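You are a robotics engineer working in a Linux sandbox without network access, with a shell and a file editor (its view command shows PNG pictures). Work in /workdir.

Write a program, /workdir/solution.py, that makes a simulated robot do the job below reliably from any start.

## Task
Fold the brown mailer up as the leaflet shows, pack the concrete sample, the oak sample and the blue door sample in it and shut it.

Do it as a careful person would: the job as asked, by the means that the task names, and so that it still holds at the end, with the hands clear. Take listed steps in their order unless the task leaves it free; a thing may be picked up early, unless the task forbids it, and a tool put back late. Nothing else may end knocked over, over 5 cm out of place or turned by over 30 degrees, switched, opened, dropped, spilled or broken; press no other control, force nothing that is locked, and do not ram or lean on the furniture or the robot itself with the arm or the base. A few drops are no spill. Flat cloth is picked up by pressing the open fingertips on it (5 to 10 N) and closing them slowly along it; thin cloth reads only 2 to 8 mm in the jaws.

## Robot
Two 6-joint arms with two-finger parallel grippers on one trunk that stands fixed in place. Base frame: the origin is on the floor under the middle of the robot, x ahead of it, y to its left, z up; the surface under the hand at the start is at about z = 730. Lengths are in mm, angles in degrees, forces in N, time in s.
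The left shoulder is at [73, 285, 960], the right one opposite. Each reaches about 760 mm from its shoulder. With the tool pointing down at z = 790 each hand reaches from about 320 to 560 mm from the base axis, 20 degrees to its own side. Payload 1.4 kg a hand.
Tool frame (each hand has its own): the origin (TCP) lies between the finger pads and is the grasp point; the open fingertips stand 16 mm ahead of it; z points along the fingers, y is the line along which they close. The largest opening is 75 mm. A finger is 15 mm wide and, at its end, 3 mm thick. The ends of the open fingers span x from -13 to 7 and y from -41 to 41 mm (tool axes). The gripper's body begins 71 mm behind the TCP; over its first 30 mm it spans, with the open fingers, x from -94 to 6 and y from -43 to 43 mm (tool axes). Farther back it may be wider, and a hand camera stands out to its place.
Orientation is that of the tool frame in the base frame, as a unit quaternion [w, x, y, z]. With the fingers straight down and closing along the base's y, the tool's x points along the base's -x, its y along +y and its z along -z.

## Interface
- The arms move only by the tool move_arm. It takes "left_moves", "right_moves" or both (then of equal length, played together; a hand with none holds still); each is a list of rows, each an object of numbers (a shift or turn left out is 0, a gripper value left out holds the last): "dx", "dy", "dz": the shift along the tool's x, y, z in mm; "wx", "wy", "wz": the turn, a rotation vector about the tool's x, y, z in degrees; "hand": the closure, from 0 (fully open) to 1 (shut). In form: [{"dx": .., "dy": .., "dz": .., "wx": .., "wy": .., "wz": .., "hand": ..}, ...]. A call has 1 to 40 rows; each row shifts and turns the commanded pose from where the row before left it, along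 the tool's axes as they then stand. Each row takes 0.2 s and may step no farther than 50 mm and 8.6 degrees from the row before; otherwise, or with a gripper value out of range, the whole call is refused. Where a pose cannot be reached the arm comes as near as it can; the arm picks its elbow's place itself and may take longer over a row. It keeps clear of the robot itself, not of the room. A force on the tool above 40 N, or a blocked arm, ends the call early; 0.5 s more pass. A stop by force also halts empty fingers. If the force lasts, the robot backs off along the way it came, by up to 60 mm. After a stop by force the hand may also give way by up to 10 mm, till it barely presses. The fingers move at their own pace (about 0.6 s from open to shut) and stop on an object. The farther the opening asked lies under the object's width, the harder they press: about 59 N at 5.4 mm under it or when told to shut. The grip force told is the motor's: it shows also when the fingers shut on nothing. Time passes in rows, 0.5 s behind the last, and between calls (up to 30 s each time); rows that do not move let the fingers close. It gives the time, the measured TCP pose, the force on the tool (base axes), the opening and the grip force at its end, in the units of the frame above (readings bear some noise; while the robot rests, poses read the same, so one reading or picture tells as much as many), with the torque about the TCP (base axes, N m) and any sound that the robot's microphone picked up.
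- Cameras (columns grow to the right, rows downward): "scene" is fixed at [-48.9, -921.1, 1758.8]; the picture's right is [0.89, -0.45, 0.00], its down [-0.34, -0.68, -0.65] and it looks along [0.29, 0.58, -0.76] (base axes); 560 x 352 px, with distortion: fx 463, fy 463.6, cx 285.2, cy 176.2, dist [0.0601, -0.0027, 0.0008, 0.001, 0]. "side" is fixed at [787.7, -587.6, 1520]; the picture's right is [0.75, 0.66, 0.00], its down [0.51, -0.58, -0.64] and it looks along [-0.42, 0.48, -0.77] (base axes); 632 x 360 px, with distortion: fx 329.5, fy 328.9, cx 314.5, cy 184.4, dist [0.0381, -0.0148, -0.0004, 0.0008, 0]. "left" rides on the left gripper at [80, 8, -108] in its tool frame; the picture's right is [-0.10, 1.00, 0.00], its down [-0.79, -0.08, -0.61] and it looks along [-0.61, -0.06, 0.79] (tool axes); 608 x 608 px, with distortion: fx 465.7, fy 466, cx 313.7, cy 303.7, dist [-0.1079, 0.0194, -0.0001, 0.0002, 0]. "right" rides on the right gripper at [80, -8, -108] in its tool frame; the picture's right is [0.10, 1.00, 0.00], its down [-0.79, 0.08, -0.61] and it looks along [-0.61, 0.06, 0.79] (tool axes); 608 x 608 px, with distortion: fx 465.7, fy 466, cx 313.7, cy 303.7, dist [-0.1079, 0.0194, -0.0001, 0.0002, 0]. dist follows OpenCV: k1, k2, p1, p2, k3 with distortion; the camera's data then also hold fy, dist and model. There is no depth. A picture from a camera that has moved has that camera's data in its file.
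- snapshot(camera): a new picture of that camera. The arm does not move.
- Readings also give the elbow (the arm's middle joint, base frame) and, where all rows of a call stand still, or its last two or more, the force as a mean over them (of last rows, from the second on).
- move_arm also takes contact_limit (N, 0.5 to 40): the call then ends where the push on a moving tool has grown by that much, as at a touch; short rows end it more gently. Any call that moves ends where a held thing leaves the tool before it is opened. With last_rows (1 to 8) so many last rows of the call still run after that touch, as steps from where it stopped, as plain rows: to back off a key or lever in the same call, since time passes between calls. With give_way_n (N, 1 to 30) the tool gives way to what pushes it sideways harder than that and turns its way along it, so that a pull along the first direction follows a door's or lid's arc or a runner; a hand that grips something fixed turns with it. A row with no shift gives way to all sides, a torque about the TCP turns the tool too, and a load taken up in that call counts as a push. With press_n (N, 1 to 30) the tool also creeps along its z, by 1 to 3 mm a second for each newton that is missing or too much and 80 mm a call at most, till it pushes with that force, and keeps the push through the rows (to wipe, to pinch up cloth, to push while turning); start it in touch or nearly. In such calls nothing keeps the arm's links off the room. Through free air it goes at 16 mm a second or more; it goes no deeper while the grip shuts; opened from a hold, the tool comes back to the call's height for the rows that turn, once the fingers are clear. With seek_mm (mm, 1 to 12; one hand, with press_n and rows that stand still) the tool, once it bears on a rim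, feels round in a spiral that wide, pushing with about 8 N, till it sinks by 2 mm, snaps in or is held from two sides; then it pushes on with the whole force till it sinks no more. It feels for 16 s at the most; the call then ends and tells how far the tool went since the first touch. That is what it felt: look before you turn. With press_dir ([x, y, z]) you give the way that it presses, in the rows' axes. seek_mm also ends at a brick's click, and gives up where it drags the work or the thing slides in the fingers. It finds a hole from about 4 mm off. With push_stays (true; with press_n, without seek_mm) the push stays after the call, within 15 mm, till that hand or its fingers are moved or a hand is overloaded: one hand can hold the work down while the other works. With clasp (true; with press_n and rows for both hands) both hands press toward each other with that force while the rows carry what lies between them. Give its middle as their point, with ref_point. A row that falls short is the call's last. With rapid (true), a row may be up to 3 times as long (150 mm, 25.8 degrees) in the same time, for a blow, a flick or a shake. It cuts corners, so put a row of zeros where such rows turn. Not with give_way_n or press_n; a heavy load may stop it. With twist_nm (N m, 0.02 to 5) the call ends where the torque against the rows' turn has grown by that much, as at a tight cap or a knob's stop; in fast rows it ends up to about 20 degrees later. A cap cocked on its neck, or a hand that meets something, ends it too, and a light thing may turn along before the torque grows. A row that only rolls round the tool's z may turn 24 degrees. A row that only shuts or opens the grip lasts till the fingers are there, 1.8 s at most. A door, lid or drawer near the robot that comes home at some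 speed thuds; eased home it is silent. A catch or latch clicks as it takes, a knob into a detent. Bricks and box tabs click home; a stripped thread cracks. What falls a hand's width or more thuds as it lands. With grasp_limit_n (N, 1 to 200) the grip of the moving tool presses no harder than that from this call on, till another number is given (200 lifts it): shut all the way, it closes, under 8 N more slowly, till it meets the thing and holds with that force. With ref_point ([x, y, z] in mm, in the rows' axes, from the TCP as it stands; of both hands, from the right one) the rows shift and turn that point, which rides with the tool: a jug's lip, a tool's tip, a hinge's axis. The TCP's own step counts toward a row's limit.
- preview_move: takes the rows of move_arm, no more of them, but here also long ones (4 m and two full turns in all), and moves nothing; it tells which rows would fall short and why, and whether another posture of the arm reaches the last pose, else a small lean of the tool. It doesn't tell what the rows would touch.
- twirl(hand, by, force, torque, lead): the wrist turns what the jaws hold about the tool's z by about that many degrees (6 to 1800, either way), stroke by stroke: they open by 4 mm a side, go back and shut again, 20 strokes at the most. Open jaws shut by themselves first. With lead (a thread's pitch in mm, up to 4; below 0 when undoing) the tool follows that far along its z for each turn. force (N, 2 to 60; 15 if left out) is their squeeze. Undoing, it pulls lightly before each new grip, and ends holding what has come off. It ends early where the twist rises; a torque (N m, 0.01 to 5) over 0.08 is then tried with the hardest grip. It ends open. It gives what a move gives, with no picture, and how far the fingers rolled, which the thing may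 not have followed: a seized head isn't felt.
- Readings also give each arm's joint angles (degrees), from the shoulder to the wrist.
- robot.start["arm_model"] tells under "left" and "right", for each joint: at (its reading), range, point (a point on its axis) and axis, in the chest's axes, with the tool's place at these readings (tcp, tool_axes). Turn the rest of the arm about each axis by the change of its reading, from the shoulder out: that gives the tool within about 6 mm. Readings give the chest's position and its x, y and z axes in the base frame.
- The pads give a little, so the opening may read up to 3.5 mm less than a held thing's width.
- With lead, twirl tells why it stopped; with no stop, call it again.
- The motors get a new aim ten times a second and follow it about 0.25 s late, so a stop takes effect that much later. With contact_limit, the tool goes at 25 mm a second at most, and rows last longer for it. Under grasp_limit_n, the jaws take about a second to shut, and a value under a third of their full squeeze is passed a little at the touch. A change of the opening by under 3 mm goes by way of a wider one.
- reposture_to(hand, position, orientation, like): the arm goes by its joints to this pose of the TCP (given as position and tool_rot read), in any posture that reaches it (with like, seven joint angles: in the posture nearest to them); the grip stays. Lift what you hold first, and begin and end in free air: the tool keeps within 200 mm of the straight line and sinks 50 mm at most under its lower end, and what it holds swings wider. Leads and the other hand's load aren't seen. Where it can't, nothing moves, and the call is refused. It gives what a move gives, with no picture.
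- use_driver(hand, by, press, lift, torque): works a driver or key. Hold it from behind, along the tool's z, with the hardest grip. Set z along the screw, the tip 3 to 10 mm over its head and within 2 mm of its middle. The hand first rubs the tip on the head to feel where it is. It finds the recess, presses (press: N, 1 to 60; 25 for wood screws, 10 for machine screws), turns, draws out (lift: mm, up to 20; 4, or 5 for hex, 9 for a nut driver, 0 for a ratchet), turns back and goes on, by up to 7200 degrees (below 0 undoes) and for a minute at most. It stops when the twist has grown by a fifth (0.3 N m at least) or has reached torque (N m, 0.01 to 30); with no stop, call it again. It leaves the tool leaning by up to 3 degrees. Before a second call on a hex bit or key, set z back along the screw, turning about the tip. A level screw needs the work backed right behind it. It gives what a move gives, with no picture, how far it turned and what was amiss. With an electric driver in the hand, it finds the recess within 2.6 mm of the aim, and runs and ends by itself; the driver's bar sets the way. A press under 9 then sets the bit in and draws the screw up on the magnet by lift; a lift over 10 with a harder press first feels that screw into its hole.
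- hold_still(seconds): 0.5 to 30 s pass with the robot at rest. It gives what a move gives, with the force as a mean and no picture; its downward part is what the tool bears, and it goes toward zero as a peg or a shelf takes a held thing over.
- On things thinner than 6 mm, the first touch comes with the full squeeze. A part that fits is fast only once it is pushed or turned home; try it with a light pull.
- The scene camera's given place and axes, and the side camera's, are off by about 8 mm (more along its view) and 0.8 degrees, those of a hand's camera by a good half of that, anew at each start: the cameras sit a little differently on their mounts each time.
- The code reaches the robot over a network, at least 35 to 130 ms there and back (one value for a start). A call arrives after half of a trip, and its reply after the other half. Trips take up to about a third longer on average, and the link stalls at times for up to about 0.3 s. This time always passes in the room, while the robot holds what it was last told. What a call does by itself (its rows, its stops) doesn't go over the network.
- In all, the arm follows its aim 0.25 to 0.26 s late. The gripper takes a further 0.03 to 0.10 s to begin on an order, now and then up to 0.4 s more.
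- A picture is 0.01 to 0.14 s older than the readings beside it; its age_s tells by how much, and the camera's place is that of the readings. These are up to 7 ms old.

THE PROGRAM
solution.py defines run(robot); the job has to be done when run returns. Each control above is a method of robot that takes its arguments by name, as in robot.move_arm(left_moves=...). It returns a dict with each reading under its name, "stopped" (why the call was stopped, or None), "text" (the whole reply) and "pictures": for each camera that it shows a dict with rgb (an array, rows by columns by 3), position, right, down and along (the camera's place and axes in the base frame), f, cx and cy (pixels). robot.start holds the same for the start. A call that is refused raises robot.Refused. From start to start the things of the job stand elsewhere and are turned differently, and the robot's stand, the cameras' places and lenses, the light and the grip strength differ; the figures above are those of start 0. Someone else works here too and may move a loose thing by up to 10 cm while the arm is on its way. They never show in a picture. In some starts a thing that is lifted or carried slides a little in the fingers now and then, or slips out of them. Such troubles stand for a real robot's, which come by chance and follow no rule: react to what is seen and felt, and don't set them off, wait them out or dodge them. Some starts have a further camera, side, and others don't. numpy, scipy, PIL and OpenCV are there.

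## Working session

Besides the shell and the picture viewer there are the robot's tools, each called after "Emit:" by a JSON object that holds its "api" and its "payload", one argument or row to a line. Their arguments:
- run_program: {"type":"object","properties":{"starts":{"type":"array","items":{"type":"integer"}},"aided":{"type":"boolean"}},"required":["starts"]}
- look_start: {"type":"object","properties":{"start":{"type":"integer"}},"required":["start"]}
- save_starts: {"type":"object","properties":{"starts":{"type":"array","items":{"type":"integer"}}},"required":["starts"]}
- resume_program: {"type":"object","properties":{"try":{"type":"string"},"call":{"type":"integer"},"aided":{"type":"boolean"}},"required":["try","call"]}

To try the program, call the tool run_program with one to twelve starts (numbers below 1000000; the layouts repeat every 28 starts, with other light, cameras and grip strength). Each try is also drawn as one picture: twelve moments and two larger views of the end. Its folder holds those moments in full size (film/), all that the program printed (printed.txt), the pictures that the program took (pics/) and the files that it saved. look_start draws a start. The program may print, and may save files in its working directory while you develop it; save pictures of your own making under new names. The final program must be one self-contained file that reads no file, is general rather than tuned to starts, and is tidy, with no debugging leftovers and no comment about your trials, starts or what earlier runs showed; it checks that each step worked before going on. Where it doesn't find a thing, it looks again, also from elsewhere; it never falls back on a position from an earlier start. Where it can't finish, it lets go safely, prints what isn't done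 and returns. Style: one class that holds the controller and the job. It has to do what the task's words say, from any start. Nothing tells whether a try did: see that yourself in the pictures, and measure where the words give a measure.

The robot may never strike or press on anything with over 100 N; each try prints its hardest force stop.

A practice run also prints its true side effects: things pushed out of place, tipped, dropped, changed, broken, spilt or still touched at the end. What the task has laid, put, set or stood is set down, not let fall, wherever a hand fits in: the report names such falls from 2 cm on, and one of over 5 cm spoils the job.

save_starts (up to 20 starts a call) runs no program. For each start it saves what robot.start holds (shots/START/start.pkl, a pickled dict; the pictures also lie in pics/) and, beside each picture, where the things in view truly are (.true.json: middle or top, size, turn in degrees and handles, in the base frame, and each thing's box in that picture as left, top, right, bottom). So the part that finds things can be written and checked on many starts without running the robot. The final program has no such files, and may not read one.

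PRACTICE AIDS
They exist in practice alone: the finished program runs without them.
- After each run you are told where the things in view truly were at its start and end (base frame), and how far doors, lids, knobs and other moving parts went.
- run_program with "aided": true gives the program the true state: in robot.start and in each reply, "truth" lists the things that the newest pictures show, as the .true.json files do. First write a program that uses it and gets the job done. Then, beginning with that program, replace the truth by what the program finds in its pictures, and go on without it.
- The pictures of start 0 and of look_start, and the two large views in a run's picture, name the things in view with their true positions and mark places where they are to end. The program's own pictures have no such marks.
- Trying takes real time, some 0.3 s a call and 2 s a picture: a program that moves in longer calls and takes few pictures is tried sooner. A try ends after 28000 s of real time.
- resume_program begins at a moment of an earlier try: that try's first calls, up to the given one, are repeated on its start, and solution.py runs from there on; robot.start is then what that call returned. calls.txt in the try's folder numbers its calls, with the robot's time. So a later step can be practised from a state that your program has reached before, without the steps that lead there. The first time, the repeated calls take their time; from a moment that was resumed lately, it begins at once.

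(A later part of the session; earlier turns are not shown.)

```bash
cd /workdir/dev; cat job.py
```

```text
TIP_CORNERS = np.array([[x, s * y, z] for x, y, z in ((6.5, 2.5, 0), (-3, 2.5, 0), (-12, 3.5, -5)) for s in (1, -1)])
NO_PUSH = np.zeros(3)
SHUT, OPEN = 1.0, 0.0
OTHER = {"left": "right", "right": "left"}
SIGN = {"left": 1, "right": -1}
# An ear's sweep: its angle, the angle that its wall gives way to, and the hand's lean for each ear.
EAR_SWEEP = ((0, 78), (25, 82), (55, 84), (75, 83), (95, 81), (125, 76), (148, 73), (166, 72))
EAR_LEANS = {
    "right back ear": [(-24, 40, 165), (0, 42, 150), (16, 40, 135), (24, 34, 120), (32, 32, 120), (40, 32, 120),
                       (46, 30, 120), (48, 28, 120)],
    "left back ear": [(-24, -48, 165), (0, -50, 180), (24, -56, 180), (44, -55, 180), (48, -42, 165), (42, -34, 140),
                      (40, -36, 120), (34, -32, 108)],
    "right front ear": [(24, 24, 105), (20, 20, 105), (14, 16, 105), (10, 16, 105), (8, 16, 105), (4, 16, 105),
                        (2, 16, 105), (0, 16, 105)],
}
EAR_LEANS["left front ear"] = [(x, -y, 360 - camera) for x, y, camera in EAR_LEANS["right front ear"]]
# A wing's sweep: its angle, how far out the fingertips touch it, and the hand's lean along and across the box.
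WING_SWEEP = ((0, 47, 6, -42), (25, 48, 6, -40), (50, 49, 6, -34), (75, 48, 10, -28), (100, 46, 16, -26),
              (125, 46, 26, -26), (150, 46, 40, -26), (174, 46, 48, -30))
SETTLE = 5.0


def raised(pose, by):
    return pose[0] + by * EZ, pose[1], NO_PUSH


def face_point(panel, xy, folds, lean, gap=0.0):
    """Where the shut fingertips stand when they touch a panel's outer face at a place."""
    turn, shift = panel_frames(folds)[panel]
    normal = turn[:, 2]
    return turn @ [*xy, 0] + shift - normal * ((TIP_CORNERS @ leaning(*lean).T @ normal).max() + gap)


class Job(Controller):
    # ---- strokes in the blank's frame
    def at(self, point, lean, push=NO_PUSH, pad=NO_PUSH):
        turn, shift = box_frame(self.box)
        tool = turn @ leaning(*lean)
        return turn @ point + shift - tool @ pad, tool, turn @ push

    def tip_pose(self, hand):
        tcp, tool = true_forward(self.arms[hand], self.aim[hand] - self.lean[hand])[:2]
        return tcp + tool @ TIP, tool

    def stroke(self, hand, way, grip=None, step=12.0, **options):
        return self.play({hand: self.tip_path(hand, way, step)}, {hand: grip}, **options)

    def route(self, hand, goal, carrying=False):
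        """Joint postures that lead to a posture, clear of the card, the robot and the room."""
        arm, start = self.arms[hand], self.aim[hand]
        card = card_points(self.box, self.folds)
        card = np.c_[card, np.zeros(len(card))][card[:, 2] > TABLE + 6]
        other = np.vstack(arm_balls(self.arms[OTHER[hand]], self.aim[OTHER[hand]] - self.lean[OTHER[hand]])) + [0, 0, 0, 12]
        things = np.vstack([card, other])

        def room(q):
            fingers, fore, upper = arm_balls(arm, q)
            if carrying:
                fingers = np.vstack([fingers, fingers[0] + [0, 0, 0, 45]])
            balls = np.vstack([fingers, fore])
            x, y, z, radius = balls.T
            return np.r_[gaps(balls, things), gaps(fingers, upper), z - radius - TABLE - 18,
                         np.hypot(np.maximum(x - 163, 0), np.maximum(np.abs(z - 835) - 32, 0)) - radius,
                         np.maximum(z - 960, np.minimum(250 - y, 640 - x)) - radius]

        wanted = np.minimum(np.minimum(room(start), room(goal)) - 2, 20)

        def judge(vias):
            knots, crowding, length = [start, *vias, goal], 0.0, 0.0
            for a, b in zip(knots, knots[1:]):
                span = np.abs((b - a) * [1.5, 1.5, 1.3, 1, 0.7, 0.4]).max()
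                length += np.linalg.norm(b - a)
                for u in np.linspace(1, 0, int(span / 5) + 1, endpoint=False):
                    crowding += np.maximum(wanted - room(a + (b - a) * u), 0).max() ** 2
            return crowding + 0.1 * length, crowding

        def higher(q, by):
            tcp, tool = true_forward(arm, q)[:2]
            return np.clip(inverse(arm, tcp + by * EZ, tool, q, steps=8)[0], low, high)

        low, high = arm["range"][:, 0] + [5, 5, 32, 5, 10, 5], arm["range"][:, 1] - [5, 5, 10, 5, 10, 5]
        cost, crowding, vias = *judge([]), []
        if crowding > 15:
            options = [[higher(start, a), higher(goal, b)] for a, b in ((60, 60), (160, 60), (60, 160), (200, 200))]
            cost, crowding, vias = min(((*judge(v), v) for v in options), key=lambda option: option[0])
        chance = np.random.default_rng(0)
        for k in range(250):
            if crowding <= 15:
                break
            shake = chance.normal(0, chance.choice([3, 8, 20]), (2, 6)) * (chance.random((2, 1)) < 0.7)
            trial = list(np.clip(vias + shake, low, high))
            verdict = judge(trial)
            if verdict[0] < cost:
                (cost, crowding), vias = verdict, trial
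        if vias: print("route", hand, k, round(crowding))
        knots = [start, *vias, goal]
        return [q for a, b in zip(knots, knots[1:]) for q in self.joint_path(hand, b, a)]

    def fly(self, hand, pose, grip=None, carrying=False):
        goal, miss = self.solve(hand, *pose[:2], self.arms[hand]["at"])
        if miss > 3: print("MISS fly", hand, pose[0], miss, goal)
        return self.play({hand: self.route(hand, goal, carrying)}, {hand: grip}, carrying)

    def rise(self, hand, by=70.0):
        tip, tool = self.tip_pose(hand)
        return self.tip_path(hand, [(tip, tool, NO_PUSH), (tip - 8 * tool[:, 2], tool, NO_PUSH),
                                    (tip - by * tool[:, 2], tool, NO_PUSH)])

    def lift_off(self, hands, by=70.0):
        self.play({hand: self.rise(hand, by) for hand in hands})

    def park(self, hands=HANDS):
        for hand in hands:
            self.fly(hand, (np.array([300, 300 if hand == "left" else -330, 990.0]), leaning(0, 0, 180)), SHUT)

    def upright(self, hand, point):
        """An orientation that reaches a point well: leaning outward the farther away it is."""
        out = point[:2] - self.arms[hand]["point"][0][:2]
        tilt = np.radians(np.clip((np.linalg.norm(out) - 370) / 7, 0, 38))
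        return tool_axes([*(unit(out) * np.sin(tilt)), -np.cos(tilt)], [*-out, 0])

    def set_down(self, poses, force, above=60.0):
        """Put fingertips on places and press."""
        for hand, (tip, tool) in poses.items():
            self.fly(hand, (tip - above * tool[:, 2], tool), SHUT)
        self.play({h: self.tip_path(h, [(tip - 10 * tool[:, 2], tool, NO_PUSH)])
                   + self.tip_path(h, [(tip, tool, NO_PUSH), (tip, tool, -force * EZ)], 6)
                   for h, (tip, tool) in poses.items()})

    def hold(self, hand, xy, lean, force=14.0, above=60.0):
        self.set_down({hand: self.at([*xy, CARD + 2], lean)[:2]}, force, above)

    def drag(self, tracks, force=6.0):
        """Press fingertips on things and slide them along these tracks."""
        self.set_down({h: (track[0], self.upright(h, track[0])) for h, track in tracks.items()}, force)
        paths = {}
        for hand, track in tracks.items():
            track = np.vstack([track, track[-1] + 9 * unit(track[-1] - track[-2] + 1e-6)])
            way = [(b, self.upright(hand, b), force * (0.4 * unit(b - a + 1e-6) - EZ)) for a, b in zip(track, track[1:])]
            paths[hand] = self.tip_path(hand, way + [(*way[-1][:2], -force * EZ)], 40)
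        self.play(paths)
        for hand in tracks: self.note('dragged', hand)
        self.lift_off(tracks, 50)

    def slide_blank(self, goal):
        spots = np.array([[x, y, CARD + 2] for x in range(-120, 311, 20) for y in range(-240, 241, 20)
                          if all(any(cv2.pointPolygonTest(p["outline"].astype(np.float32), (x + dx, y + dy), True) > -3
                                     for p in PANELS.values()) for dx in (-12, 12) for dy in (-12, 12))], float)
        for _ in range(8):
            self.look()
            left = np.r_[goal[:2] - self.box[:2], wrap(goal[2] - self.box[2])]
            if np.linalg.norm(left[:2]) < 15 and abs(left[2]) < 5:
                return
            count = int(max(np.linalg.norm(left[:2]) / 12, abs(left[2]) / 3)) + 3
            frames = [box_frame(self.box + left * u) for u in np.linspace(0, 1, count)]
            tracks = np.array([spots @ turn.T + shift for turn, shift in frames])
            ease = {}
            for hand in HANDS:
                reach = np.linalg.norm(tracks[..., :2] - self.arms[hand]["point"][0][:2], axis=2)
                ease[hand] = np.minimum(np.minimum(590 - reach, reach - 240), tracks[..., 0] - self.table_edge - 15)
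            apart = tracks[:, :, None, :2] - tracks[:, None, :, :2]
            both = np.minimum(np.minimum(ease["left"][:, :, None], ease["right"][:, None]),
                              np.minimum(apart[..., 1] - 110, np.linalg.norm(apart, axis=3) - 190))
            both = np.minimum.accumulate(both)
            steps = int((both.max((1, 2)) > 0).sum())
            i, j = np.unravel_index(both[steps - 1].argmax(), both.shape[1:])
            print("slide", self.box, steps, count, spots[i], spots[j], both[steps - 1].max())
            self.drag({"left": tracks[:steps, i], "right": tracks[:steps, j]})

    # ---- folding
    def peel(self, hand, hinge, outward, length, camera, top, force, sideways=0.0, start=0.0):
        """Raise a flap by the friction of one open finger's pad against its edge, and ease it back.

        The second finger stays low and keeps the panel behind the crease down. The other hand holds the blank
        and pushes back."""
        hinge, outward, holder = np.array([*hinge, 2.0]), np.array([*outward, 0.0]), OTHER[hand]
        held, weight = self.tip_pose(holder), self.push[holder]
        lower = min(length * np.sin(np.radians(start)), 5.0)

        def pose(angle, push, beyond=0.0, above=0.0, up=0.0):
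            radial = outward * np.cos(np.radians(angle)) + EZ * np.sin(np.radians(angle))
            tilt = np.degrees(np.arcsin((7 - 0.88 * length * radial[2]) / 75))
            lean = (*(-tilt * outward + sideways * cross(EZ, outward))[:2], camera)
            tool = leaning(*lean)
            pad = np.array([2 - np.clip(30 * tool[2, 0], -4.5, 4.5), 37.5 * np.sign(tool[:, 1] @ outward), -lower])
            return self.at(hinge + (length + beyond) * radial + above * EZ, lean, up * EZ - push * radial, pad)

        def braced(way, step):
            paths = {hand: [], holder: []}
            for knot in way:
                path, before = self.tip_path(hand, [knot], step), self.aim[holder]
                after = self.tip_path(holder, [(*held, weight - 0.4 * knot[2] * [1, 1, 0])])[-1]
                paths[hand] += path
                paths[holder] += list(np.linspace(before, after, len(path) + 1)[1:])
            self.play(paths)

        down = 4.0 if start < 5 else 0.0
        self.fly(hand, pose(start, 0, 10, 50), OPEN)
        self.stroke(hand, [pose(start, 0, 5, 7)], step=25)
        braced([pose(start, 0, 4, -1), pose(start, 0, 4, -1.5, -down), pose(start, force / 2, 0, -1.5, -down),
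                pose(start, force, 0, -1.5, -down * 0.75)], 3)
        self.snote("in", hand)
        braced([pose(angle, force, up=2) for angle in np.linspace(start, top, 6)[1:]], 4)
        self.snote("arc", hand)
        braced([pose(top * 0.75, force * 0.8), pose(top / 2, force * 0.6), pose(top / 2, 0, 3)], 6)
        self.stroke(hand, [pose(top / 2, 0, 14), pose(top / 2, 0, 20, 40)], step=20)
        self.snote("off", hand)

    def loosen(self, hand, flap, *how, **options):
        """Peel a flap till it rests high enough for the fingertips to get under it."""
        for _ in range(5):
            self.look()
            if self.folds[flap] > 11.5:
                return
            self.peel(hand, *how, start=max(self.folds[flap], 0), **options)

    def follow(self, hand, knots, step=12.0):
        """Carry the shut fingertips over places on panels: (panel, place, crease angles, lean)."""
        self.stroke(hand, [self.at(face_point(*knot), knot[3]) for knot in knots], SHUT, step)
        self.note("follow %s" % knots[-1][2].get(knots[-1][0]), hand)

    def slip_under(self, hand, edge, outward, lean, depth=12.0):
        """Bring the shut fingertips, just over the table, under a flap's raised edge."""
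        edge, outward = np.array([*edge, -(TIP_CORNERS @ leaning(*lean).T)[:, 2].min()]), np.array([*outward, 0.0])
        self.fly(hand, self.at(edge + 30 * outward + 45 * EZ, lean), SHUT)
        self.stroke(hand, [self.at(edge + 14 * outward + 8 * EZ, lean)], step=20)
        self.stroke(hand, [self.at(edge + 8 * outward + EZ, lean), self.at(edge - depth * outward + EZ, lean)], step=6)
        self.note("under", hand)

    def loosen_tuck(self):
        self.look()
        self.hold("left", (-10, 0), (40, 20, 270), 22)
        self.loosen("right", "tuck", (254, 30), (1, 0), 65.7, 270, 42, 12)
        self.lift_off(["left"])

    def raise_front(self):
        self.look()
        self.hold("right", (30, -45), (-40, 15, 255), 22)
        self.loosen("left", "front", (-61.5, -45), (-1, 0), 72.8, 270, 40, 15, sideways=-22)

        def knots(rows):
            return [("front", (-121, -45), dict(front=angle), (lean, 5, 270)) for angle, lean in rows]

        self.slip_under("left", (-132, -45), (-1, 0), (48, 5, 270))
        self.follow("left", knots([(30, 48), (50, 48)]))
        self.follow("left", knots([(70, 48), (90, 48)]))
        self.follow("left", knots([(110, 45), (125, 42), (140, 42), (148, 42)]))
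        self.stroke("left", [self.at(face_point(*knots([(148, 42)])[0]), (42, 5, 270), 10 * unit([1, 0, -1.4]))])
        self.wait(SETTLE); self.snote("pressed", "left")
        self.follow("left", knots([(125, 42), (105, 45), (85, 45), (60, 45)]))
        self.lift_off(HANDS)

    def raise_back(self):
        self.look()
        self.hold("left", (-30, 215), (53, 10, 255), 22, 45)
        low, middle, high = (-42, 38, 245), (-32, 30, 250), (-20, 18, 255)

        def knots(rows):
            return [("tuck", (298, -35), dict(back=back, lid=lid, tuck=tuck), lean) for back, lid, tuck, lean in rows]

        self.slip_under("right", (317, -35), (1, 0), low)
        self.follow("right", knots([(3, 3, 26, low), (22, 14, 25, low), (40, 16, 24, middle)]), 18)
        self.follow("right", knots([(60, 17, 24, middle), (78, 17, 24, high), (94, 17, 24, high), (108, 17, 24, high)]), 18)
        self.follow("right", knots([(120, 18, 24, high), (135, 18, 24, high)]), 18)
        self.follow("right", knots([(143, 18, 23, high)]), 18)
        self.wait(SETTLE); self.snote("pressed", "right")
        self.follow("right", knots([(135, 12, 18, high), (120, 10, 17, high), (105, 8, 17, high), (95, 6, 17, high),
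                                    (80, 3, 17, high), (64, 0, 17, middle)]), 25)
        self.lift_off(["left"], 45)

    def carry(self, goal):
        """Draw the box to a pose by its front wall."""
        self.look()
        turn, shift = panel_frames(dict(front=87))["front"]
        tool = tool_axes(turn @ rot(EZ, 22) @ EX, -EY)
        tip = turn @ [-104, -28, HINGE_Z] + shift

        def pose(box, back=0.0, up=0.0):
            turn, shift = box_frame(box)
            return turn @ (tip - back * tool[:, 2]) + shift + up * EZ, turn @ tool, NO_PUSH

        self.fly("right", pose(self.box, 75), 0.35)
        self.stroke("right", [pose(self.box)], step=20)
        self.stroke("right", [pose(self.box)], SHUT)
        self.note("pinched", "right")
        self.stroke("right", [pose(self.box + (goal - self.box) * u, up=1.5) for u in np.linspace(0, 1, 12)], step=15)
        self.box = goal
        self.stroke("right", [pose(goal)] * 2)
        self.stroke("right", [pose(goal)], 0.35)
        self.note("carried", "right")
        self.lift_off(["right"])

    def fold_ear(self, side, wall):
        self.look()
        ear, holder, y = f"{side} {wall} ear", OTHER[side], SIGN[side]
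        self.hold(holder, (-5, -150 * y), (5, 10 * y, 180 - 60 * y), 22)
        leans = EAR_LEANS[ear]
        place = (85.5 if wall == "back" else -85.5, 146 * y)
        sweep = [(min(self.folds[ear], 0), self.folds[wall]), *EAR_SWEEP[1:]]
        knots = [(ear, place, {ear: angle, wall: given}, lean) for (angle, given), lean in zip(sweep, leans)]
        ready = face_point(*knots[0], gap=9)
        self.fly(side, self.at(ready + [0, 45 * y, 30], leans[0]), SHUT)
        self.stroke(side, [self.at(ready + [0, 25 * y, 5], leans[0]), self.at(ready, leans[0])])
        self.note("ready", side)
        self.follow(side, knots[:3])
        self.follow(side, knots[3:5])
        self.follow(side, knots[5:])
        self.wait(SETTLE)
        self.follow(side, knots[-2:3:-1])
        self.stroke(side, [self.at(face_point(*knots[4], gap=12), leans[4])])
        self.lift_off(HANDS)

    def glide(self, hand, knots, step=9.0):
        """Pass through poses while the jaws go to these openings: (pose, opening)."""
        path, grips = [], []
        for pose, opening in knots:
            part = self.tip_path(hand, [pose], step)
            stages = np.clip(int(abs(opening - self.opening[hand]) / 3.3), 1, len(part))
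            share = np.ceil(np.arange(1, len(part) + 1) * stages / len(part)) / stages
            grips += list(1 - (self.opening[hand] + (opening - self.opening[hand]) * share) / 75)
            path, self.opening[hand] = path + part, opening
        self.play({hand: path}, {hand: grips})

    def fork(self, side, outer, top, inner, reach, force, x, lean, tilt, outside):
        """The pose in which the leading finger's tip lies on an inner wall while the other finger trails outside."""
        y = SIGN[side]
        lean = (lean, -y * tilt, 180)
        folds = {side + " outer": outer, side + " top": top, side + " inner": inner}
        touch = face_point(side + " inner", (x, (183.3 + reach) * y), folds, lean, gap=-1.0)
        across = leaning(*lean)[:, 1]
        opening = max(outside - touch[1] * y, 0) / across[1]
        push = force * panel_frames(folds)[side + " inner"][0][:, 2]
        return self.at(touch + across * y * opening / 2, lean, push), opening

    def loosen_side(self, side):
        self.look()
        y = SIGN[side]
        self.hold(OTHER[side], (-25, -150 * y), (10, 10 * y, 180 - 20 * y), 22)
        for _ in range(4):
            self.look()
            turn, shift = panel_frames(self.folds)[side + " inner"]
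            height = (turn @ [0, 252.9 * y, 0] + shift)[2]
            print("edge height", height)
            if height > 13.5:
                break
            self.peel(side, (-26, 179.8 * y), (0, y), 73.1, 180, 40, 13, -14 * y,
                      np.degrees(np.arcsin(max(height, 0) / 73.1)))
        self.lift_off([OTHER[side]])

    def grip_ear(self, side):
        """Pinch a back ear, and with it stand the back wall upright and press the box down."""
        self.look()
        ear, wall = side + " back ear", self.folds["back"]

        def pose(angle, back=0.0, push=NO_PUSH):
            turn, shift = panel_frames({"back": angle, ear: 90})[ear]
            lean = (angle - 42, 0, 180)
            return self.at(turn @ [101, 133 * SIGN[side], HINGE_Z] + shift - back * leaning(*lean)[:, 2], lean, push)

        self.fly(side, pose(wall, 80), 0.3)
        self.stroke(side, [pose(wall)], step=20)
        self.stroke(side, [pose(wall)], SHUT)
        self.snote("pinched", side)
        self.stroke(side, [pose(angle) for angle in np.linspace(wall, 90, 5)] + [pose(91, push=-22 * EZ)])
        self.snote("upright", side)

    def tip_lid_back(self, hand):
        """Bend the lid back a little, out of the hands' way."""
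        lean = (62, -5 * SIGN[hand], 180)

        def pose(angle, back=0.0):
            turn, shift = panel_frames(dict(back=89, lid=angle))["lid"]
            return self.at(turn @ [202, 35 * SIGN[hand], 6 + back] + shift, lean)

        self.fly(hand, pose(12, 45), SHUT)
        self.stroke(hand, [pose(12), pose(-10), pose(-36)])
        self.wait(2); self.snote("lid", hand)
        self.stroke(hand, [pose(-10), pose(0, 45)], step=20)

    def roll_over(self, side):
        y = SIGN[side]
        self.slip_under(side, (0, 249 * y), (0, y), (20, -48 * y, 180))
        self.opening = {side: 0}
        for rows in (((3, 8, 14, 56, 0, 0, 20, 48, 0), (25, 9, 18, 56, 0, 4, 30, 48, 0), (50, 9, 20, 48, 1, 8, 38, 48, 0)),
                     ((72, 8, 18, 34, 2, 10, 42, 46, 0), (88, 8, 18, 26, 2, 12, 42, 44, 104)),
                     ((90, 25, 22, 26, 4, 12, 42, 42, 110), (90, 52, 24, 30, 4, 12, 42, 38, 105)),
                     ((90, 78, 26, 36, 4, 12, 40, 30, 101), (90, 88, 36, 42, 3, 12, 40, 20, 102)),
                     ((90, 90, 55, 48, 1, 12, 40, 8, 104), (90, 90, 70, 52, 0, 12, 40, 0, 108))):
            self.glide(side, [self.fork(side, *row) for row in rows], 6)
            self.snote("fork %s w%.0f g%.0f" % (rows[-1][:3], self.now[side + "_grip_width"], self.now[side + "_grasp_force"]), side)

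    def astride(self, side, z, force=0.0):
        return self.at([10, 99.5 * SIGN[side], z], (40, 0, 180), -force * EZ)

    def lock(self, side):
        """Squeeze the roll till its tabs stand over their slots, and ease the grip so that they drop in."""
        self.stroke(side, [self.astride(side, 26)], step=6)
        self.stroke(side, [self.astride(side, 26)], SHUT)
        self.snote("shut", side)
        self.stroke(side, [self.astride(side, 20, 3)] * 4, SHUT, grasp_limit_n=5)
        self.snote("eased w%.1f g%.0f" % (self.now[side + "_grip_width"], self.now[side + "_grasp_force"]), side)
        self.stroke(side, [self.astride(side, 20)] * 4, 1 - 11 / 75)
        self.snote("11", side)

    def brace(self, side):
        self.stroke(side, [self.astride(side, 21)] * 4, SHUT, grasp_limit_n=22)
        self.stroke(side, [self.astride(side, 20, 16)])
        self.snote("braced w%.1f g%.0f" % (self.now[side + "_grip_width"], self.now[side + "_grasp_force"]), side)

    def let_go(self, hand, grip=0.6):
        self.stroke(hand, [(*self.tip_pose(hand), NO_PUSH)])
        self.stroke(hand, [(*self.tip_pose(hand), NO_PUSH)], grip, grasp_limit_n=200)
        self.lift_off([hand], 95)

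    # ---- packing
    def grasp(self, place, heading, lean, z):
        """The pose of the fingertips round a sample that lies lengthwise along a heading."""
        turn = rot(EZ, heading)
        return np.array([*place[:2], z + 6.5]) + turn @ [4, 0, 0], turn @ leaning(lean, 0, 180), NO_PUSH

    def ease(self, hand, pose):
        """How far, in degrees, the joints stay from their limits in a pose."""
        q, miss = self.solve(hand, *pose[:2], self.arms[hand]["at"])
        limits = self.arms[hand]["range"]
        return min((q - limits[:, 0]).min(), (limits[:, 1] - q).min(), q[2] - 25) - miss

    def pick(self, hand, sample, lean):
        pose = max((self.grasp(sample, sample[2] + turn, lean, TABLE) for turn in (0, 180)),
                   key=lambda pose: self.ease(hand, pose))
        print("pick", sample, round(self.ease(hand, pose)))
        self.fly(hand, raised(pose, 60), 0.08)
        self.stroke(hand, [raised(pose, 14)], step=25)
        self.stroke(hand, [pose], step=8)
        self.stroke(hand, [pose], SHUT, grasp_limit_n=200)
        self.note("gripped w%.1f" % self.now[hand + "_grip_width"], hand)
        self.stroke(hand, [raised(pose, 125)], step=25, carrying=True)

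    def pack(self, hand, name, y):
        lean = 28
        self.pick(hand, self.find_sample(name), lean)
        turn, shift = box_frame(self.box)
        pose = self.grasp(turn @ [-5, y, 0] + shift, self.box[2], lean, TABLE + CARD)
        self.stroke(hand, [raised(self.grasp(turn @ [-25, 190, 0] + shift, self.box[2], lean, TABLE + CARD), 120),
                           raised(pose, 115)], step=30, carrying=True)
        self.stroke(hand, [raised(pose, 60), raised(pose, 12)], step=20, carrying=True)
        self.stroke(hand, [pose, (*pose[:2], -2 * EZ)], step=5, carrying=True)
        self.note("down w%.1f" % self.now[hand + "_grip_width"], hand)
        self.stroke(hand, [pose] * 2, 1 - 53 / 75)
        self.stroke(hand, [raised(pose, 30), raised(pose, 110)], step=20)
        self.note("put", hand)

    def spread(self, hand):
        """Part the two samples in the box with the backs of the fingers."""
        pose = self.at([-1, 0, 11], (28, 0, 180))
        self.stroke(hand, [raised(pose, 100)], 0.9, step=20)
        self.stroke(hand, [raised(pose, 20), pose], step=15)
        self.opening = {hand: 7.5}
        self.glide(hand, [(pose, width) for width in (25, 35, 43, 49, 55)])
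        self.stroke(hand, [pose], 0.5)
        self.stroke(hand, [raised(pose, 110)], step=25)

    # ---- shutting
    def tuck_grip(self, hand, lid, lean, back=0.0, behind=0.0, force=0.0):
        """The pose in which the jaws hold the tuck flap, with the lid and the flap at these angles from upright."""
        turn, shift = panel_frames(dict(back=88, lid=lid + 2, tuck=lean - lid))["tuck"]
        return self.at(turn @ [290 + back, 64 * SIGN[hand], HINGE_Z - behind] + shift,
                       (lean, 0, 180 - 90 * SIGN[hand]), -force * EZ)

    def grip_tuck(self, hand):
        """Pinch the tuck flap, which holds the lid and presses the box down."""
        self.look()
        lid = self.folds["back"] + self.folds["lid"] - 90
        behind = 33 * np.sin(np.radians(26 - lid - self.folds["tuck"]))
        self.fly(hand, self.tuck_grip(hand, lid, 26, 55, behind), OPEN)
        self.stroke(hand, [self.tuck_grip(hand, lid, 26, 0, behind)], step=15)
        self.snote("round", hand)
        self.opening = {hand: 75}
        self.glide(hand, [(self.tuck_grip(hand, lid, 26), 14)], 4)
        self.stroke(hand, [self.tuck_grip(hand, lid, 26)], SHUT)
        self.snote("pinched", hand)
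        self.stroke(hand, [self.tuck_grip(hand, lid, 26, force=6), self.tuck_grip(hand, -14, 26, force=8)])
        self.snote("tuck", hand)

    def fold_wing(self, side):
        y, wing = SIGN[side], side + " wing"
        knots = [(wing, (202, (92.5 + reach) * y), {"back": 88, "lid": -12, wing: angle}, (x, across * y, 180 + 60 * y))
                 for angle, reach, x, across in WING_SWEEP]
        ready = face_point(*knots[0], gap=18)
        self.fly(side, self.at(ready + [0, 40 * y, 20], knots[0][3]), SHUT)
        self.stroke(side, [self.at(ready, knots[0][3])])
        self.note("ready", side)
        self.follow(side, knots[:3])
        self.follow(side, knots[3:5])
        self.follow(side, knots[5:])
        self.stroke(side, [self.at(face_point(*knots[-1]), knots[-1][3], 4 * EX)])
        self.wait(0.5)
        self.follow(side, knots[-2:2:-1])
        self.lift_off([side])
        self.snote("wing", side)

    def bend_tuck(self, hand):
        self.stroke(hand, [self.tuck_grip(hand, -18, 50, force=3), self.tuck_grip(hand, -26, 76)])
        self.wait(3); self.snote("bent", hand)
        self.stroke(hand, [self.tuck_grip(hand, -12, 56, force=3), self.tuck_grip(hand, 24, 78, force=5)])
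        self.wait(2); self.snote("forward", hand)
        self.stroke(hand, [self.tuck_grip(hand, 8, 62, force=2)])
        self.let_go(hand)
        self.snote("free", hand)

    def clasp_lid(self, hand, lid, tuck, reach, lean, slack, force=0.0):
        """The pose in which one fingertip lies on the tuck flap while the other trails over the lid."""
        frames = panel_frames(dict(back=89, lid=lid, tuck=tuck))
        across = rot(EY, -lean) @ EX
        touch = frames["tuck"][0] @ [254 + reach, 0, 0] + frames["tuck"][1]
        crease = frames["lid"][0] @ [254, 0, 0] + frames["lid"][1]
        normal = frames["lid"][0][:, 2]
        opening = min(max(((crease - touch) @ normal + slack) / (across @ normal), (crease - touch) @ across + slack), 75)
        return self.at(touch + across * opening / 2, (lean, 0, 180 - 90 * SIGN[hand]), force * unit([1, 0, -1])), opening

    def on_lid(self, hand, lid, force=0.0):
        """The pose in which the trailing finger of the open hand lies on the lid."""
        turn, shift = panel_frames(dict(back=89, lid=lid))["lid"]
        return self.at(turn @ [192, 0, 0] + shift - 39 * EX, (0, 0, 180 - 90 * SIGN[hand]), -force * EZ)

    def back_up(self, hand):
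        """Set the shut fingertips behind the back wall, so that the box cannot slide away."""
        lean = (-10, -62 * SIGN[hand], 180)

        def pose(gap, up=0.0):
            return self.at(face_point("back", (82, 28 * SIGN[hand]), dict(back=90), lean, gap) + up * EZ, lean)

        self.fly(hand, pose(25, 40), SHUT)
        self.stroke(hand, [pose(12), pose(-2)], step=6)
        self.snote("backed", hand)

    def shut_lid(self, hand):
        self.look()
        lid, tuck = self.folds["back"] + self.folds["lid"] - 89, self.folds["tuck"]
        self.back_up(OTHER[hand])
        start, opening = self.clasp_lid(hand, lid, tuck, 44, 26, 25)
        self.fly(hand, raised(start, 35), 1 - opening / 75)
        self.opening = {hand: opening}
        self.stroke(hand, [raised(start, 8), start])
        self.snote("on", hand)
        for row in ((20, 68, 42, 24, 18, 2), (33, 90, 40, 22, 12, 4), (44, 109, 38, 22, 6, 6), (53, 114, 36, 22, 1, 7),
                    (64, 113, 32, 16, -1, 7), (73, 107, 25, 10, -2, 6), (79, 99, 18, 7, -2, 5)):
            self.glide(hand, [self.clasp_lid(hand, *row)], 6)
            self.snote("clasp %s w%.0f" % (row[:2], self.now[hand + "_grip_width"]), hand)
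        self.glide(hand, [(self.on_lid(hand, 81, 4), 75)], 4)
        self.snote("opened", hand)
        self.stroke(hand, [self.on_lid(hand, 90, 4), self.on_lid(hand, 91, 12)], step=6)
        self.wait(SETTLE)
        self.snote("down", hand)
        self.stroke(hand, [self.on_lid(hand, 88), raised(self.on_lid(hand, 90), 60)])
        self.snote("shut", hand)
```

```bash
cd /workdir/dev; cat devx.py; cat x.py; cat build.py; cat off.py; cat c.py; cat c2.py; cat vis.py; cat mont.py; cat x_front.py; cat p1.py p2.py p3.py p4.py
```

```text
import pickle, time, os
np.set_printoptions(suppress=True, linewidth=200, precision=1)
SHORT = {'front wall': 'front', 'back wall': 'back', 'lid': 'lid', 'tuck flap': 'tuck'}
for _s in ('left', 'right'):
    for _a, _b in (('front ear', 'front ear'), ('back ear', 'back ear'), ('outer wall', 'outer'), ('wall top', 'top'), ('inner wall', 'inner'), ('lid wing', 'wing')):
        SHORT[_s + ' ' + _a] = _s + ' ' + _b
DOWN = tool_axes([0, 0, -1], [-1, 0, 0])
ABBR = lambda k: k.replace('left ', 'L').replace('right ', 'R').replace('front ear', 'fe').replace('back ear', 'be').replace('outer', 'o').replace('inner', 'i').replace('wing', 'w').replace('top', 't')


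class Dev(Job):
    def tangles(s):
        return {SHORT[t['name'][13:]]: t['now'] for t in s.now.get('truth', []) if t['name'][13:] in SHORT}

    def thing(s, name):
        return next((t for t in s.now.get('truth', []) if t['name'].startswith(name)), None)

    def tbox(s):
        for t in s.now.get('truth', []):
            if t['name'] == 'brown mailer': return np.array([t['centre'][0], t['centre'][1], (t['yaw'] + 270) % 360 - 180]), t['centre'][2], t['tilt']

    def picture(s, camera):
        r = s.robot.snapshot(camera=camera)
        if 'truth' in r: s.now['truth'] = r['truth']; s.folds = {**getattr(s, 'folds', {}), **s.tangles()}
        return make_camera(r['pictures'][camera])

    def look(s):
        s.picture('scene')
        s.box = s.tbox()[0]; s.folds = {**getattr(s, 'folds', {}), **s.tangles()}

    def find_sample(s, name):
        if s.thing(name) is None: s.picture('scene')
        t = s.thing(name); return np.array([*t['centre'][:2], t['yaw'] + 90.0])

    def samples(s):
        R, t = box_frame(s.tbox()[0])
        for n in ('oak', 'blue', 'concrete'):
            x = s.thing(n)
            if x: print(n, R.T @ (x['centre'] - t), round(wrap(2 * (x['yaw'] + 90 - s.tbox()[0][2])) / 2), x['tilt'])

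    def tipb(s, h):
        tcp, tool = s.true_pose(h); R, t = box_frame(s.box); return R.T @ (tcp + tool @ TIP - t)

    def note(s, tag, h=None):
        o = [tag, 't%.0f' % s.now['time']]; f = lambda v: '(%.0f %.0f %.0f)' % tuple(v)
        R, t = box_frame(s.box)
        if h: o += [h[0] + f(s.tipb(h)), 'e' + f(s.tipb(h) - R.T @ (s.tip_pose(h)[0] - t)), 'F' + f(R.T @ s.now[h + '_contact_force'])]
        a = {ABBR(k): round(v) for k, v in s.tangles().items() if abs(v) > 1.5}
        last = s.__dict__.get('_a', {}); s._a = a
        ch = a if h is None else {k: a.get(k, 0) for k in {**last, **a} if abs(a.get(k, 0) - last.get(k, 0)) > 0}
        tb = s.tbox()
        if tb is not None:
            dd = np.r_[R[:2, :2].T @ (tb[0] - s.box)[:2], wrap((tb[0] - s.box)[2])]
            if abs(dd).max() > 1.2 or tb[2] > 0: o += ['box' + f(dd), 'tilt%d' % tb[2]]
        print(*o, ' '.join('%s=%d' % kv for kv in ch.items()), s.now.get('stopped') or '', *[l for l in s.now['text'].split('\n') if 'sound' in l or 'heard' in l or 'click' in l])

    def snote(s, tag, h=None):
        if s.tbox() is None or s.__dict__.get('seeall'): s.picture('scene')
        s.note(tag, h)

    def preview(s, hand, poses):
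        last, last_tool = s.command[hand]; rows = []
        for tip, tool, _ in poses:
            q, m = s.solve(hand, tip, tool); tcp, tool = forward(s.arms[hand], q)[:2]
            rows.append(dict(zip(("dx", "dy", "dz", "wx", "wy", "wz"), map(float, np.r_[last_tool.T @ (tcp - last), to_rotvec(last_tool.T @ tool)]))))
            last, last_tool = tcp, tool; print('  q', q, round(m, 1))
        print(s.robot.preview_move(**{hand + '_moves': rows})['text'][:700])

    def wait(s, t):
        s.now.update(s.robot.hold_still(seconds=t))

    def devcal(s, n=7):
        s.box = s.tbox()[0]; s.poses = [s.box.copy()]; rng = np.random.default_rng(1)
        s.park()
        for h in HANDS: s.synchronise(h)
        for h, sg in (('right', -1), ('left', 1)):
            K = s.arms[h]; k = 0
            while k < n:
                p = np.array([rng.uniform(250, 520), rng.uniform(-380, 80) if h == 'right' else rng.uniform(-200, 150), rng.uniform(785, 900)])
                az = np.degrees(np.arctan2(p[1] - sg * 300, p[0] - 60))
                R = rot(EZ, az) @ rot(EY, -rng.uniform(-10, 45)) @ rot(EX, rng.uniform(-30, 30)) @ rot(EZ, -85 + 170 * k / (n - 1)) @ DOWN
                q, e1 = inverse(K, p, R, s.aim[h], forward)
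                if e1 > .5 or (q < K['range'][:, 0] + 8).any() or (q > K['range'][:, 1] - 8).any() or q[2] < 20: continue
                cam = p + R @ [80, 0, -108]; v = R @ unit([-.3, 0, .95]); hit = cam + v * (733 - cam[2]) / v[2]
                if v[2] > -.5 or np.linalg.norm(hit[:2] - s.box[:2] - 60 * rot(EZ, s.box[2])[:2, 0]) > 190 or cam[2] < 900 or cam[0] < 210: continue
                path = s.joint_path(h, q)
                if min(forward(K, w)[0][2] for w in path) < 775: continue
                s.play({h: path + [q]}); k += 1
                if s.sight(h, (50, 40, 25, 14, 8, 5, 3, 3)):
                    s.calibrate()
                    if s.sights[-1]['miss'] > 12: s.sights.pop(); s.calibrate(); s.calibrate()
            s.park([h])
        print('cal', s.box, s.tbox(), [(x['match'], round(x['miss'], 1)) for x in s.sights]); print(s.arms['left']['error']); print(s.arms['right']['error'])

    def dump(s, name):
        d = {k: v for k, v in s.__dict__.items() if k not in ('robot', 'now')}; d['_t'] = s.now['time']
        pickle.dump(d, open(name + '.pkl', 'wb')); s.note('DUMP ' + name)


def resume(robot):
    import base64, zlib
    d = Dev.__new__(Dev); d.__dict__.update(pickle.loads(zlib.decompress(base64.b64decode(STATE)))); d.robot = robot; d.now = dict(robot.start)
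    return d
def pk(d, name, y):
    for k in range(3):
        try: d.picture('scene'); d.look(); d.pack('left', name, y); return
        except Setback as e:
            print('setback', e)
            if 'left the tool' not in str(e): raise
            d.lift_off(['left'], 60); d.park(['left'])
def run(robot):
    d = resume(robot); d.seeall = True
    d.carry(np.array([385, -40, 0.])); d.park(['right']); d.look()
    pk(d, 'blue', -36); pk(d, 'oak', 36); d.spread('left'); pk(d, 'concrete', 0)
    d.picture('left'); d.samples(); d.park(['left']); d.wait(.5); d.dump('packed')
    d.grip_tuck('right'); d.fold_wing('left'); d.let_go('right'); d.park(['right']); d.picture('scene'); d.wait(.5); d.dump('wing1')
    d.grip_tuck('left'); d.fold_wing('right'); d.park(['right']); d.wait(.5); d.dump('wing2')
    d.bend_tuck('left'); d.park(['left']); d.picture('scene'); d.wait(.5); d.dump('bent')
    d.shut_lid('right'); d.lift_off(['left']); d.picture('right'); d.park(); d.wait(20); d.snote('later'); d.wait(.5); d.dump('shut')
import sys,base64,zlib,os,pickle,re
os.chdir('/workdir/dev')
src=''.join(open(f).read() for f in ['core.py','model.py','ctl.py','job.py','devx.py',sys.argv[1]])
if len(sys.argv)>2:
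    import glob
    run=glob.glob('/workdir/runs/%s_*'%sys.argv[2])[0]; raw=open(run+'/'+sys.argv[3]+'.pkl','rb').read()
    src+='\nSTATE=%r\n'%base64.b64encode(zlib.compress(raw)).decode()
    t=pickle.loads(raw)['_t']; L=open(run+'/calls.txt').read().split('\n')
    print(run.split('/')[-1],t,[l[:60] for l in L if re.search(r'\b%s\b'%re.escape('%.1f'%t),l)])
compile(src,'s','exec'); open('/workdir/solution.py','w').write(src)
import pickle,glob
exec(''.join(open('/workdir/dev/'+f).read() for f in ['core.py','model.py','ctl.py','job.py','devx.py']))
def load(run,name):
    d=Dev.__new__(Dev); d.__dict__.update(pickle.load(open(glob.glob('/workdir/runs/%s_*'%run)[0]+'/'+name+'.pkl','rb'))); return d
import vis,pickle,time
exec(''.join(open(f).read() for f in ['core.py','model.py','see.py']))
np.set_printoptions(suppress=True,linewidth=200,precision=1)
print(len(RIM))
reach=np.linalg.norm(MAP-[60,300],axis=2)
for s in range(28):
    st=pickle.load(open(f'../shots/{s}/start.pkl','rb')); T=vis.truth(s); R,t=vis.truepose(T); tp=np.array([*t[:2],np.degrees(np.arctan2(R[1,0],R[0,0]))])
    t0=time.time(); cams={k:read_colours(make_camera(p)) for k,p in st['pictures'].items()}
    pose,sc=search_blank([cams[k] for k in ('scene','left','right')],np.arange(-180,180,5),-9.0*((MAP[...,0]<150)|(MAP[...,0]>700)))
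    o=[]
    for k in ('scene','side'):
        c,inf,m=place_camera(cams[k],tp,(0.8,8.0)); o+=[k,m,np.round(c['at']-cams[k]['at'])]; cams[k]=c
    for n,col in SAMPLE_COLOURS.items():
        f=search_sample([cams['scene'],cams['side']],col,(tp,{}),(reach<750)&(MAP[...,0]>150))
        tt=next((v for k,v in T.items() if k.startswith(n)),None)
        o+=['|',n[:3]]+(['%.0f/%.0f'%(np.linalg.norm(f[0][0][:2]-tt['centre'][:2]),wrap(2*(f[0][0][2]-tt['yaw']-90))/2)] if f else [])+['%.2f'%x[1] for x in f]
    print(s,pose-tp,'%.2f'%sc,*o,'%.1fs'%(time.time()-t0))
from vis import *
for s in range(28):
    T=truth(s); o=[]
    for n in ('concrete sample','oak sample','blue door sample'):
        if n not in T: o.append('--'); continue
        t=T[n]; c=np.array(t['centre'][:2]); dl=c-[60,300]; dr=c-[60,-300]; h=t['yaw']+90
        rel=lambda d:(h-np.degrees(np.arctan2(d[1],d[0]))+90)%180-90
        o.append('(%3.0f,%3.0f) L%3.0f/%3.0f R%3.0f'%(*c,np.linalg.norm(dl),rel(dl),np.linalg.norm(dr)))
    oth=[t for n,t in T.items() if 'mailer' not in n and 'sample' not in n]
    print(s,' | '.join(o),' || ',' '.join('%s(%.0f,%.0f)'%(t['name'].split()[-1][:4],*t['centre'][:2]) for t in oth if 'centre' in t and t['centre'][1]<340))
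import json,pickle,glob,numpy as np,cv2
from PIL import Image
from kin import *
class Cam:
    def __init__(s,p):
        s.rgb=p.get('rgb'); s.t=np.array(p['position'],float)
        u,_,v=np.linalg.svd(np.column_stack([p['right'],p['down'],p['along']])); s.R=u@v
        s.f=np.array([p['f'],p.get('fy',p['f'])]); s.c=np.array([p['cx'],p['cy']]); s.d=np.array(p.get('dist',[0]*5),float)
    def proj(s,P,R=None,t=None):
        R=s.R if R is None else R; t=s.t if t is None else t
        X=(np.asarray(P,float)-t)@R; z=np.maximum(X[...,2],1e-3); x=X[...,0]/z; y=X[...,1]/z
        r2=np.minimum(x*x+y*y,2.0); k1,k2,p1,p2,k3=s.d; g=1+r2*(k1+r2*(k2+r2*k3))
        return np.stack([x*g+2*p1*x*y+p2*(r2+2*x*x),y*g+p1*(r2+2*y*y)+2*p2*x*y],-1)*s.f+s.c
    def ray(s,uv):
        K=np.array([[s.f[0],0,s.c[0]],[0,s.f[1],s.c[1]],[0,0,1]])
        x=cv2.undistortPoints(np.asarray(uv,float).reshape(-1,1,2),K,s.d).reshape(-1,2)
        return np.c_[x,np.ones(len(x))]@s.R.T
    def onz(s,uv,z):
        r=s.ray(uv); return s.t+r*((z-s.t[2])/r[:,2])[:,None]
def load(f):
    p=json.load(open(f[:-4]+'.json')); p['rgb']=np.array(Image.open(f).convert('RGB')); return Cam(p)
def truth(s):
    T={}
    for f in glob.glob(f'/workdir/shots/{s}/pics/*.true.json'):
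        for t in json.load(open(f))['things']: T[t['name']]=t
    return T
NOM={'':(0,0),' back wall':(98,0),' front wall':(-98,0),' left back ear':(96.5,127.7),' right back ear':(96.5,-127.7),' left front ear':(-96.6,127.7),' right front ear':(-96.6,-127.7),' left inner wall':(0,219.2),' right inner wall':(0,-219.2),' left outer wall':(0,140),' right outer wall':(0,-140),' lid':(194.3,0),' left wall top':(0,179.9),' right wall top':(0,-179.9)}
def truepose(T):
    A=np.array([v for k,v in NOM.items() if 'brown mailer'+k in T]);B=np.array([T['brown mailer'+k]['centre'][:2] for k in NOM if 'brown mailer'+k in T])
    a=A-A.mean(0);b=B-B.mean(0); th=np.arctan2((a[:,0]*b[:,1]-a[:,1]*b[:,0]).sum(),(a*b).sum())
    R=rv([0,0,np.degrees(th)]); return R,np.r_[B.mean(0)-R[:2,:2]@A.mean(0),730.]
def rect(c,R,t,z=3,sc=2,x0=-160,x1=340,y0=-280,y1=280):
    X,Y=np.meshgrid(np.arange(x0,x1,1/sc),np.arange(y1,y0,-1/sc))
    uv=c.proj(np.stack([X,Y,0*X+z],-1)@R.T+t).astype(np.float32)
    return cv2.remap(c.rgb,uv[...,0],uv[...,1],cv2.INTER_CUBIC)
import sys
from PIL import Image, ImageDraw
def mont(files,out,cols=3,scale=1.0):
    ims=[Image.open(f).convert('RGB') for f in files]
    ims=[i.resize((int(i.width*scale),int(i.height*scale)),Image.LANCZOS) for i in ims]
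    w=max(i.width for i in ims); rows=[ims[k:k+cols] for k in range(0,len(ims),cols)]
    H=sum(max(i.height for i in r) for r in rows)
    W=Image.new('RGB',(w*min(cols,len(ims)),H)); y=0;k=0
    for r in rows:
        for j,i in enumerate(r):
            W.paste(i,(j*w,y)); ImageDraw.Draw(W).text((j*w+3,y+2),files[k].split('/')[-1],fill=(255,255,0)); k+=1
        y+=max(i.height for i in r)
    W.save(out)
if __name__=='__main__':
    mont(sys.argv[4:],sys.argv[1],int(sys.argv[2]),float(sys.argv[3]))


def run(robot):
    d = resume(robot); d.look(); H = (8, 25, 338)
    d.stroke('right', [d.at([170, -120, 220], (-20, 25, 265)), d.at([110, -205, 180], (0, 25, 310)), d.at([25, -188, 110], H)], step=35)
    d.note('via', 'right')
    d.hold('right', (25, -155), H); d.note('hold', 'right')
    d.peel('left', (-61.5, -60), (-1, 0), 72.8, 270, 38)
    d.picture('scene'); d.dump('peeled')
    L = (48, 5, 270)
    d.fly('left', d.at([-175, 30, 50], L), SHUT)
    d.stroke('left', [d.at([-150, 30, 7], L), d.at([-122, 30, 5], L)], step=8); d.note('under', 'left')
    for a, lean in ((30, L), (50, L), (70, (45, 5, 270)), (90, (40, 5, 270)), (110, (35, 5, 270)), (125, (30, 5, 270)), (140, (25, 5, 270)), (148, (25, 5, 270))):
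        d.follow('left', [('front', (-120, 30), dict(front=a), lean)]); d.note(str(a), 'left')
    d.picture('scene'); d.picture('side')
    for a, lean in ((125, (30, 5, 270)), (105, (35, 5, 270)), (85, (40, 5, 270)), (65, (40, 5, 270))):
        d.follow('left', [('front', (-120, 30), dict(front=a), lean)]); d.note(str(a), 'left')
    d.picture('scene'); d.dump('front')
from geo import *
def K(panel,xy,skip=None,**a):
    a={k.replace('_',' '):v for k,v in a.items()}
    return (lambda T:touch(panel,xy,a,T),a,skip)
if __name__=='__main__':
  P=[(400,-170,-90),(440,-170,-90),(370,-170,-90)]
  H=holder(np.array([-95,0,3.]),(25.,15.,270.))
  print(fast_ik('left',*world(P[0],np.array([-95,0,3.]),tools(np.array(25.),np.array(15.),np.array(270.)))))
  plan('right',P,[(lambda T:np.array([318,0,3.5]),{'tuck':12},['tuck']),K('tuck',(312,0),['tuck'],tuck=35),K('tuck',(305,0),['tuck'],tuck=30,lid=15,back=20),K('tuck',(285,0),tuck=15,lid=25,back=48),K('lid',(240,0),tuck=10,lid=25,back=62),K('lid',(200,0),tuck=10,lid=18,back=75),K('lid',(160,0),tuck=10,lid=10,back=88),K('back',(122,0),back=110,lid=5),K('back',(122,0),back=140),K('back',(122,0),back=175)],smooth=0.2)
from geo import *
P=[(425,-125,-91),(475,-125,-90),(405,-125,-90)]
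B=dict(back=80,lid=18,tuck=17)
st=[A(front=f,**B) for f in (0,60,90,120,140)]+[A(back=86,lid=22,tuck=20)]
for xy in ((25,-135),(15,-150),(10,-165),(25,-165)):
    print(xy); static('right',P,(*xy,4),st,n=3,skip=('floor','right outer','right top','right inner'))
from geo import *
B=dict(back=80,lid=8,tuck=17,front=80)
N=['lid','tuck','left wing','right wing']
R=[(430,-100,-32),(455,-100,-26)]; L=[(430,-100,30),(455,-100,24)]
B['R_front_ear']=0
for hand,s,wall,sx,P in (('right',-1,'back',1,R),('left',1,'back',1,L)):
    print(hand,wall); n=hand[0].upper()+'_'+wall+'_ear'
    plan(hand,P,[K(hand+' '+wall+' ear',(sx*(61.5+h),s*(100+r)),**{n:e},**{**B,wall:w},vary=[(dict(back=w+d),N) for d in (-8,5)]) for e,h,r,w in ((0,24,46,78),(25,24,46,82),(55,24,46,84),(75,24,46,83),(95,24,45,81),(125,24,45,76),(148,24,45,73),(166,24,45,72))],smooth=0.1,grid=(np.arange(-56,57,8),np.arange(-56,57,8),np.arange(0,360,15)))
    B[n]=89
exec(open('geo.py').read())
B=dict(front=86,back=88,L_front_ear=90,L_back_ear=90,R_front_ear=90,R_back_ear=90,L_outer=90,R_outer=90,L_top=83,R_top=83,L_inner=97,R_inner=97,lid=-12,tuck=40)
P=[(395,-20,0),(410,-10,0)]
a=A(**B); R,t=panel_frames(a)['tuck']; tip=R@[280,-55,1.5]+t
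H=chk('right',P,tip,(26,0,270),a,w=4,skip=['tuck'])
plan('left',P,[K('left wing',(202,92.5+r),L_wing=e,**B) for e,r in ((5,52),(25,52),(50,50),(75,48),(100,46),(125,46),(150,46),(172,46))],other=H,smooth=0.1,grid=(np.arange(-24,65,8),np.arange(-72,25,8),np.arange(0,360,15)))
```

```bash
cd /workdir/dev; python c2.py; ls ../runs | tail -3; ls ../shots/3/pics
```

```text
0 (238, 81) L282/ 83 R421 | (533,192) L485/ 42 R682 | (241,-21) L369/ 86 R333  ||  
1 (301,103) L311/ 66 R470 | (421, 29) L451/ 48 R488 | (414,224) L362/-87 R632  ||  
2 (338,134) L324/ 51 R515 | (457,250) L400/ 36 R678 | (453,146) L422/ 54 R594  ||  
3 (453,296) L393/ 89 R714 | (617,293) L557/-85 R814 | (530,110) L507/ 55 R624  ||  
4 (397,180) L358/ 85 R586 | (273,120) L279/-52 R471 | (256,253) L202/ 39 R587  ||  
5 (279,171) L254/-88 R519 | (193,134) L213/-27 R454 | (443,108) L428/  1 R560  ||  
6 (386,170) L351/ 14 R572 | (492,190) L446/ -9 R653 | (433,324) L374/ 39 R727  ||  
7 (428,236) L374/-54 R650 | (634, 52) L625/-51 R673 | (624,214) L571/-17 R763  ||  
8 (351,  5) L414/ 32 R422 | (605,169) L561/ -1 R719 | (443, 97) L433/ 35 R552  ||  bush(350,325) ring(420,325) nozz(511,311)
9 (411,184) L370/ -5 R598 | (325, 15) L389/-59 R412 | (622, 63) L610/-50 R669  ||  ring(370,325) nozz(461,311)
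10 (250,109) L269/-34 R451 | (262,218) L218/-80 R556 | (432,133) L408/-35 R571  ||  
11 (398,241) L343/-55 R638 | (566,195) L517/ 48 R708 | (710,123) L674/-34 R776  ||  bush(350,325)
12 (533, 77) L523/ 14 R605 | (390,101) L385/ 85 R519 | (282,113) L290/ 10 R469  ||  
13 (605,153) L564/ 39 R709 | (341,138) L324/ 45 R520 | (496,288) L436/-87 R732  ||  
14 (257,238) L207/ 82 R573 | (258, 79) L297/-84 R428 | (491,213) L440/ 86 R670  ||  
15 (298,233) L247/ 76 R584 | (405,235) L351/ 58 R637 | (513,235) L458/ -6 R701  ||  
16 (399,152) L370/ -2 R565 | (641, 55) L631/ 19 R681 | (319,-27) L417/-33 R376  ||  nozz(411,311) bush(250,325) ring(320,325)
17 (383, 34) L418/ 18 R465 | (540,173) L497/ 74 R674 | (514, 70) L509/-76 R586  ||  bush(300,325) ring(370,325) nozz(461,311)
18 (437,198) L391/ 84 R625 | (306,191) L269/-83 R549 | (614, 69) L600/ -4 R666  ||  
19 (376,306) L316/-51 R683 | (504,248) L447/ 53 R705 | (634,187) L585/ 39 R753  ||  
20 (272,  1) L367/ 29 R368 | (385,-35) L467/ -8 R419 | (409,-147) L567/ 23 R381  ||  flan(491,180) bush(407,124) pump(541,131)
21 (354,264) L296/-71 R636 | (621,198) L570/ 68 R750 | (478,176) L436/ 38 R633  ||  
22 (260, 51) L319/ 15 R404 | (255,200) L219/-20 R537 | (487,205) L437/-43 R661  ||  nozz(361,311)
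23 (251,102) L275/-73 R445 | (550,175) L506/ 81 R682 | (396, 81) L401/-45 R508  ||  bush(250,275) ring(320,275) nozz(411,261) spou(459,337)
24 (359,166) L328/ 19 R554 | (511,124) L484/ 69 R619 | (333,278) L274/  5 R639  ||  
25 (289,223) L242/-37 R571 | (318, 38) L368/ 13 R425 | (454, 40) L472/ 44 R520  ||  
26 (390,152) L362/ 21 R560 | (463,336) L405/-15 R753 | (572,264) L513/-12 R762  ||  
27 (277,188) L244/ 11 R534 | (433,278) L374/ 32 R688 | (617,131) L582/ 79 R704  ||  
059_start17
060_start17
061_start17
000_left.json
000_left.png
000_left.true.json
000_right.json
000_right.png
000_right.true.json
000_scene.json
000_scene.png
000_scene.true.json
000_side.json
000_side.png
000_side.true.json
```

```bash
cd /workdir/dev; python mont.py /tmp/m.png 3 0.75 ../shots/{3,5,7,9,16,23}/pics/*side.png
```

```text
(no output)
```

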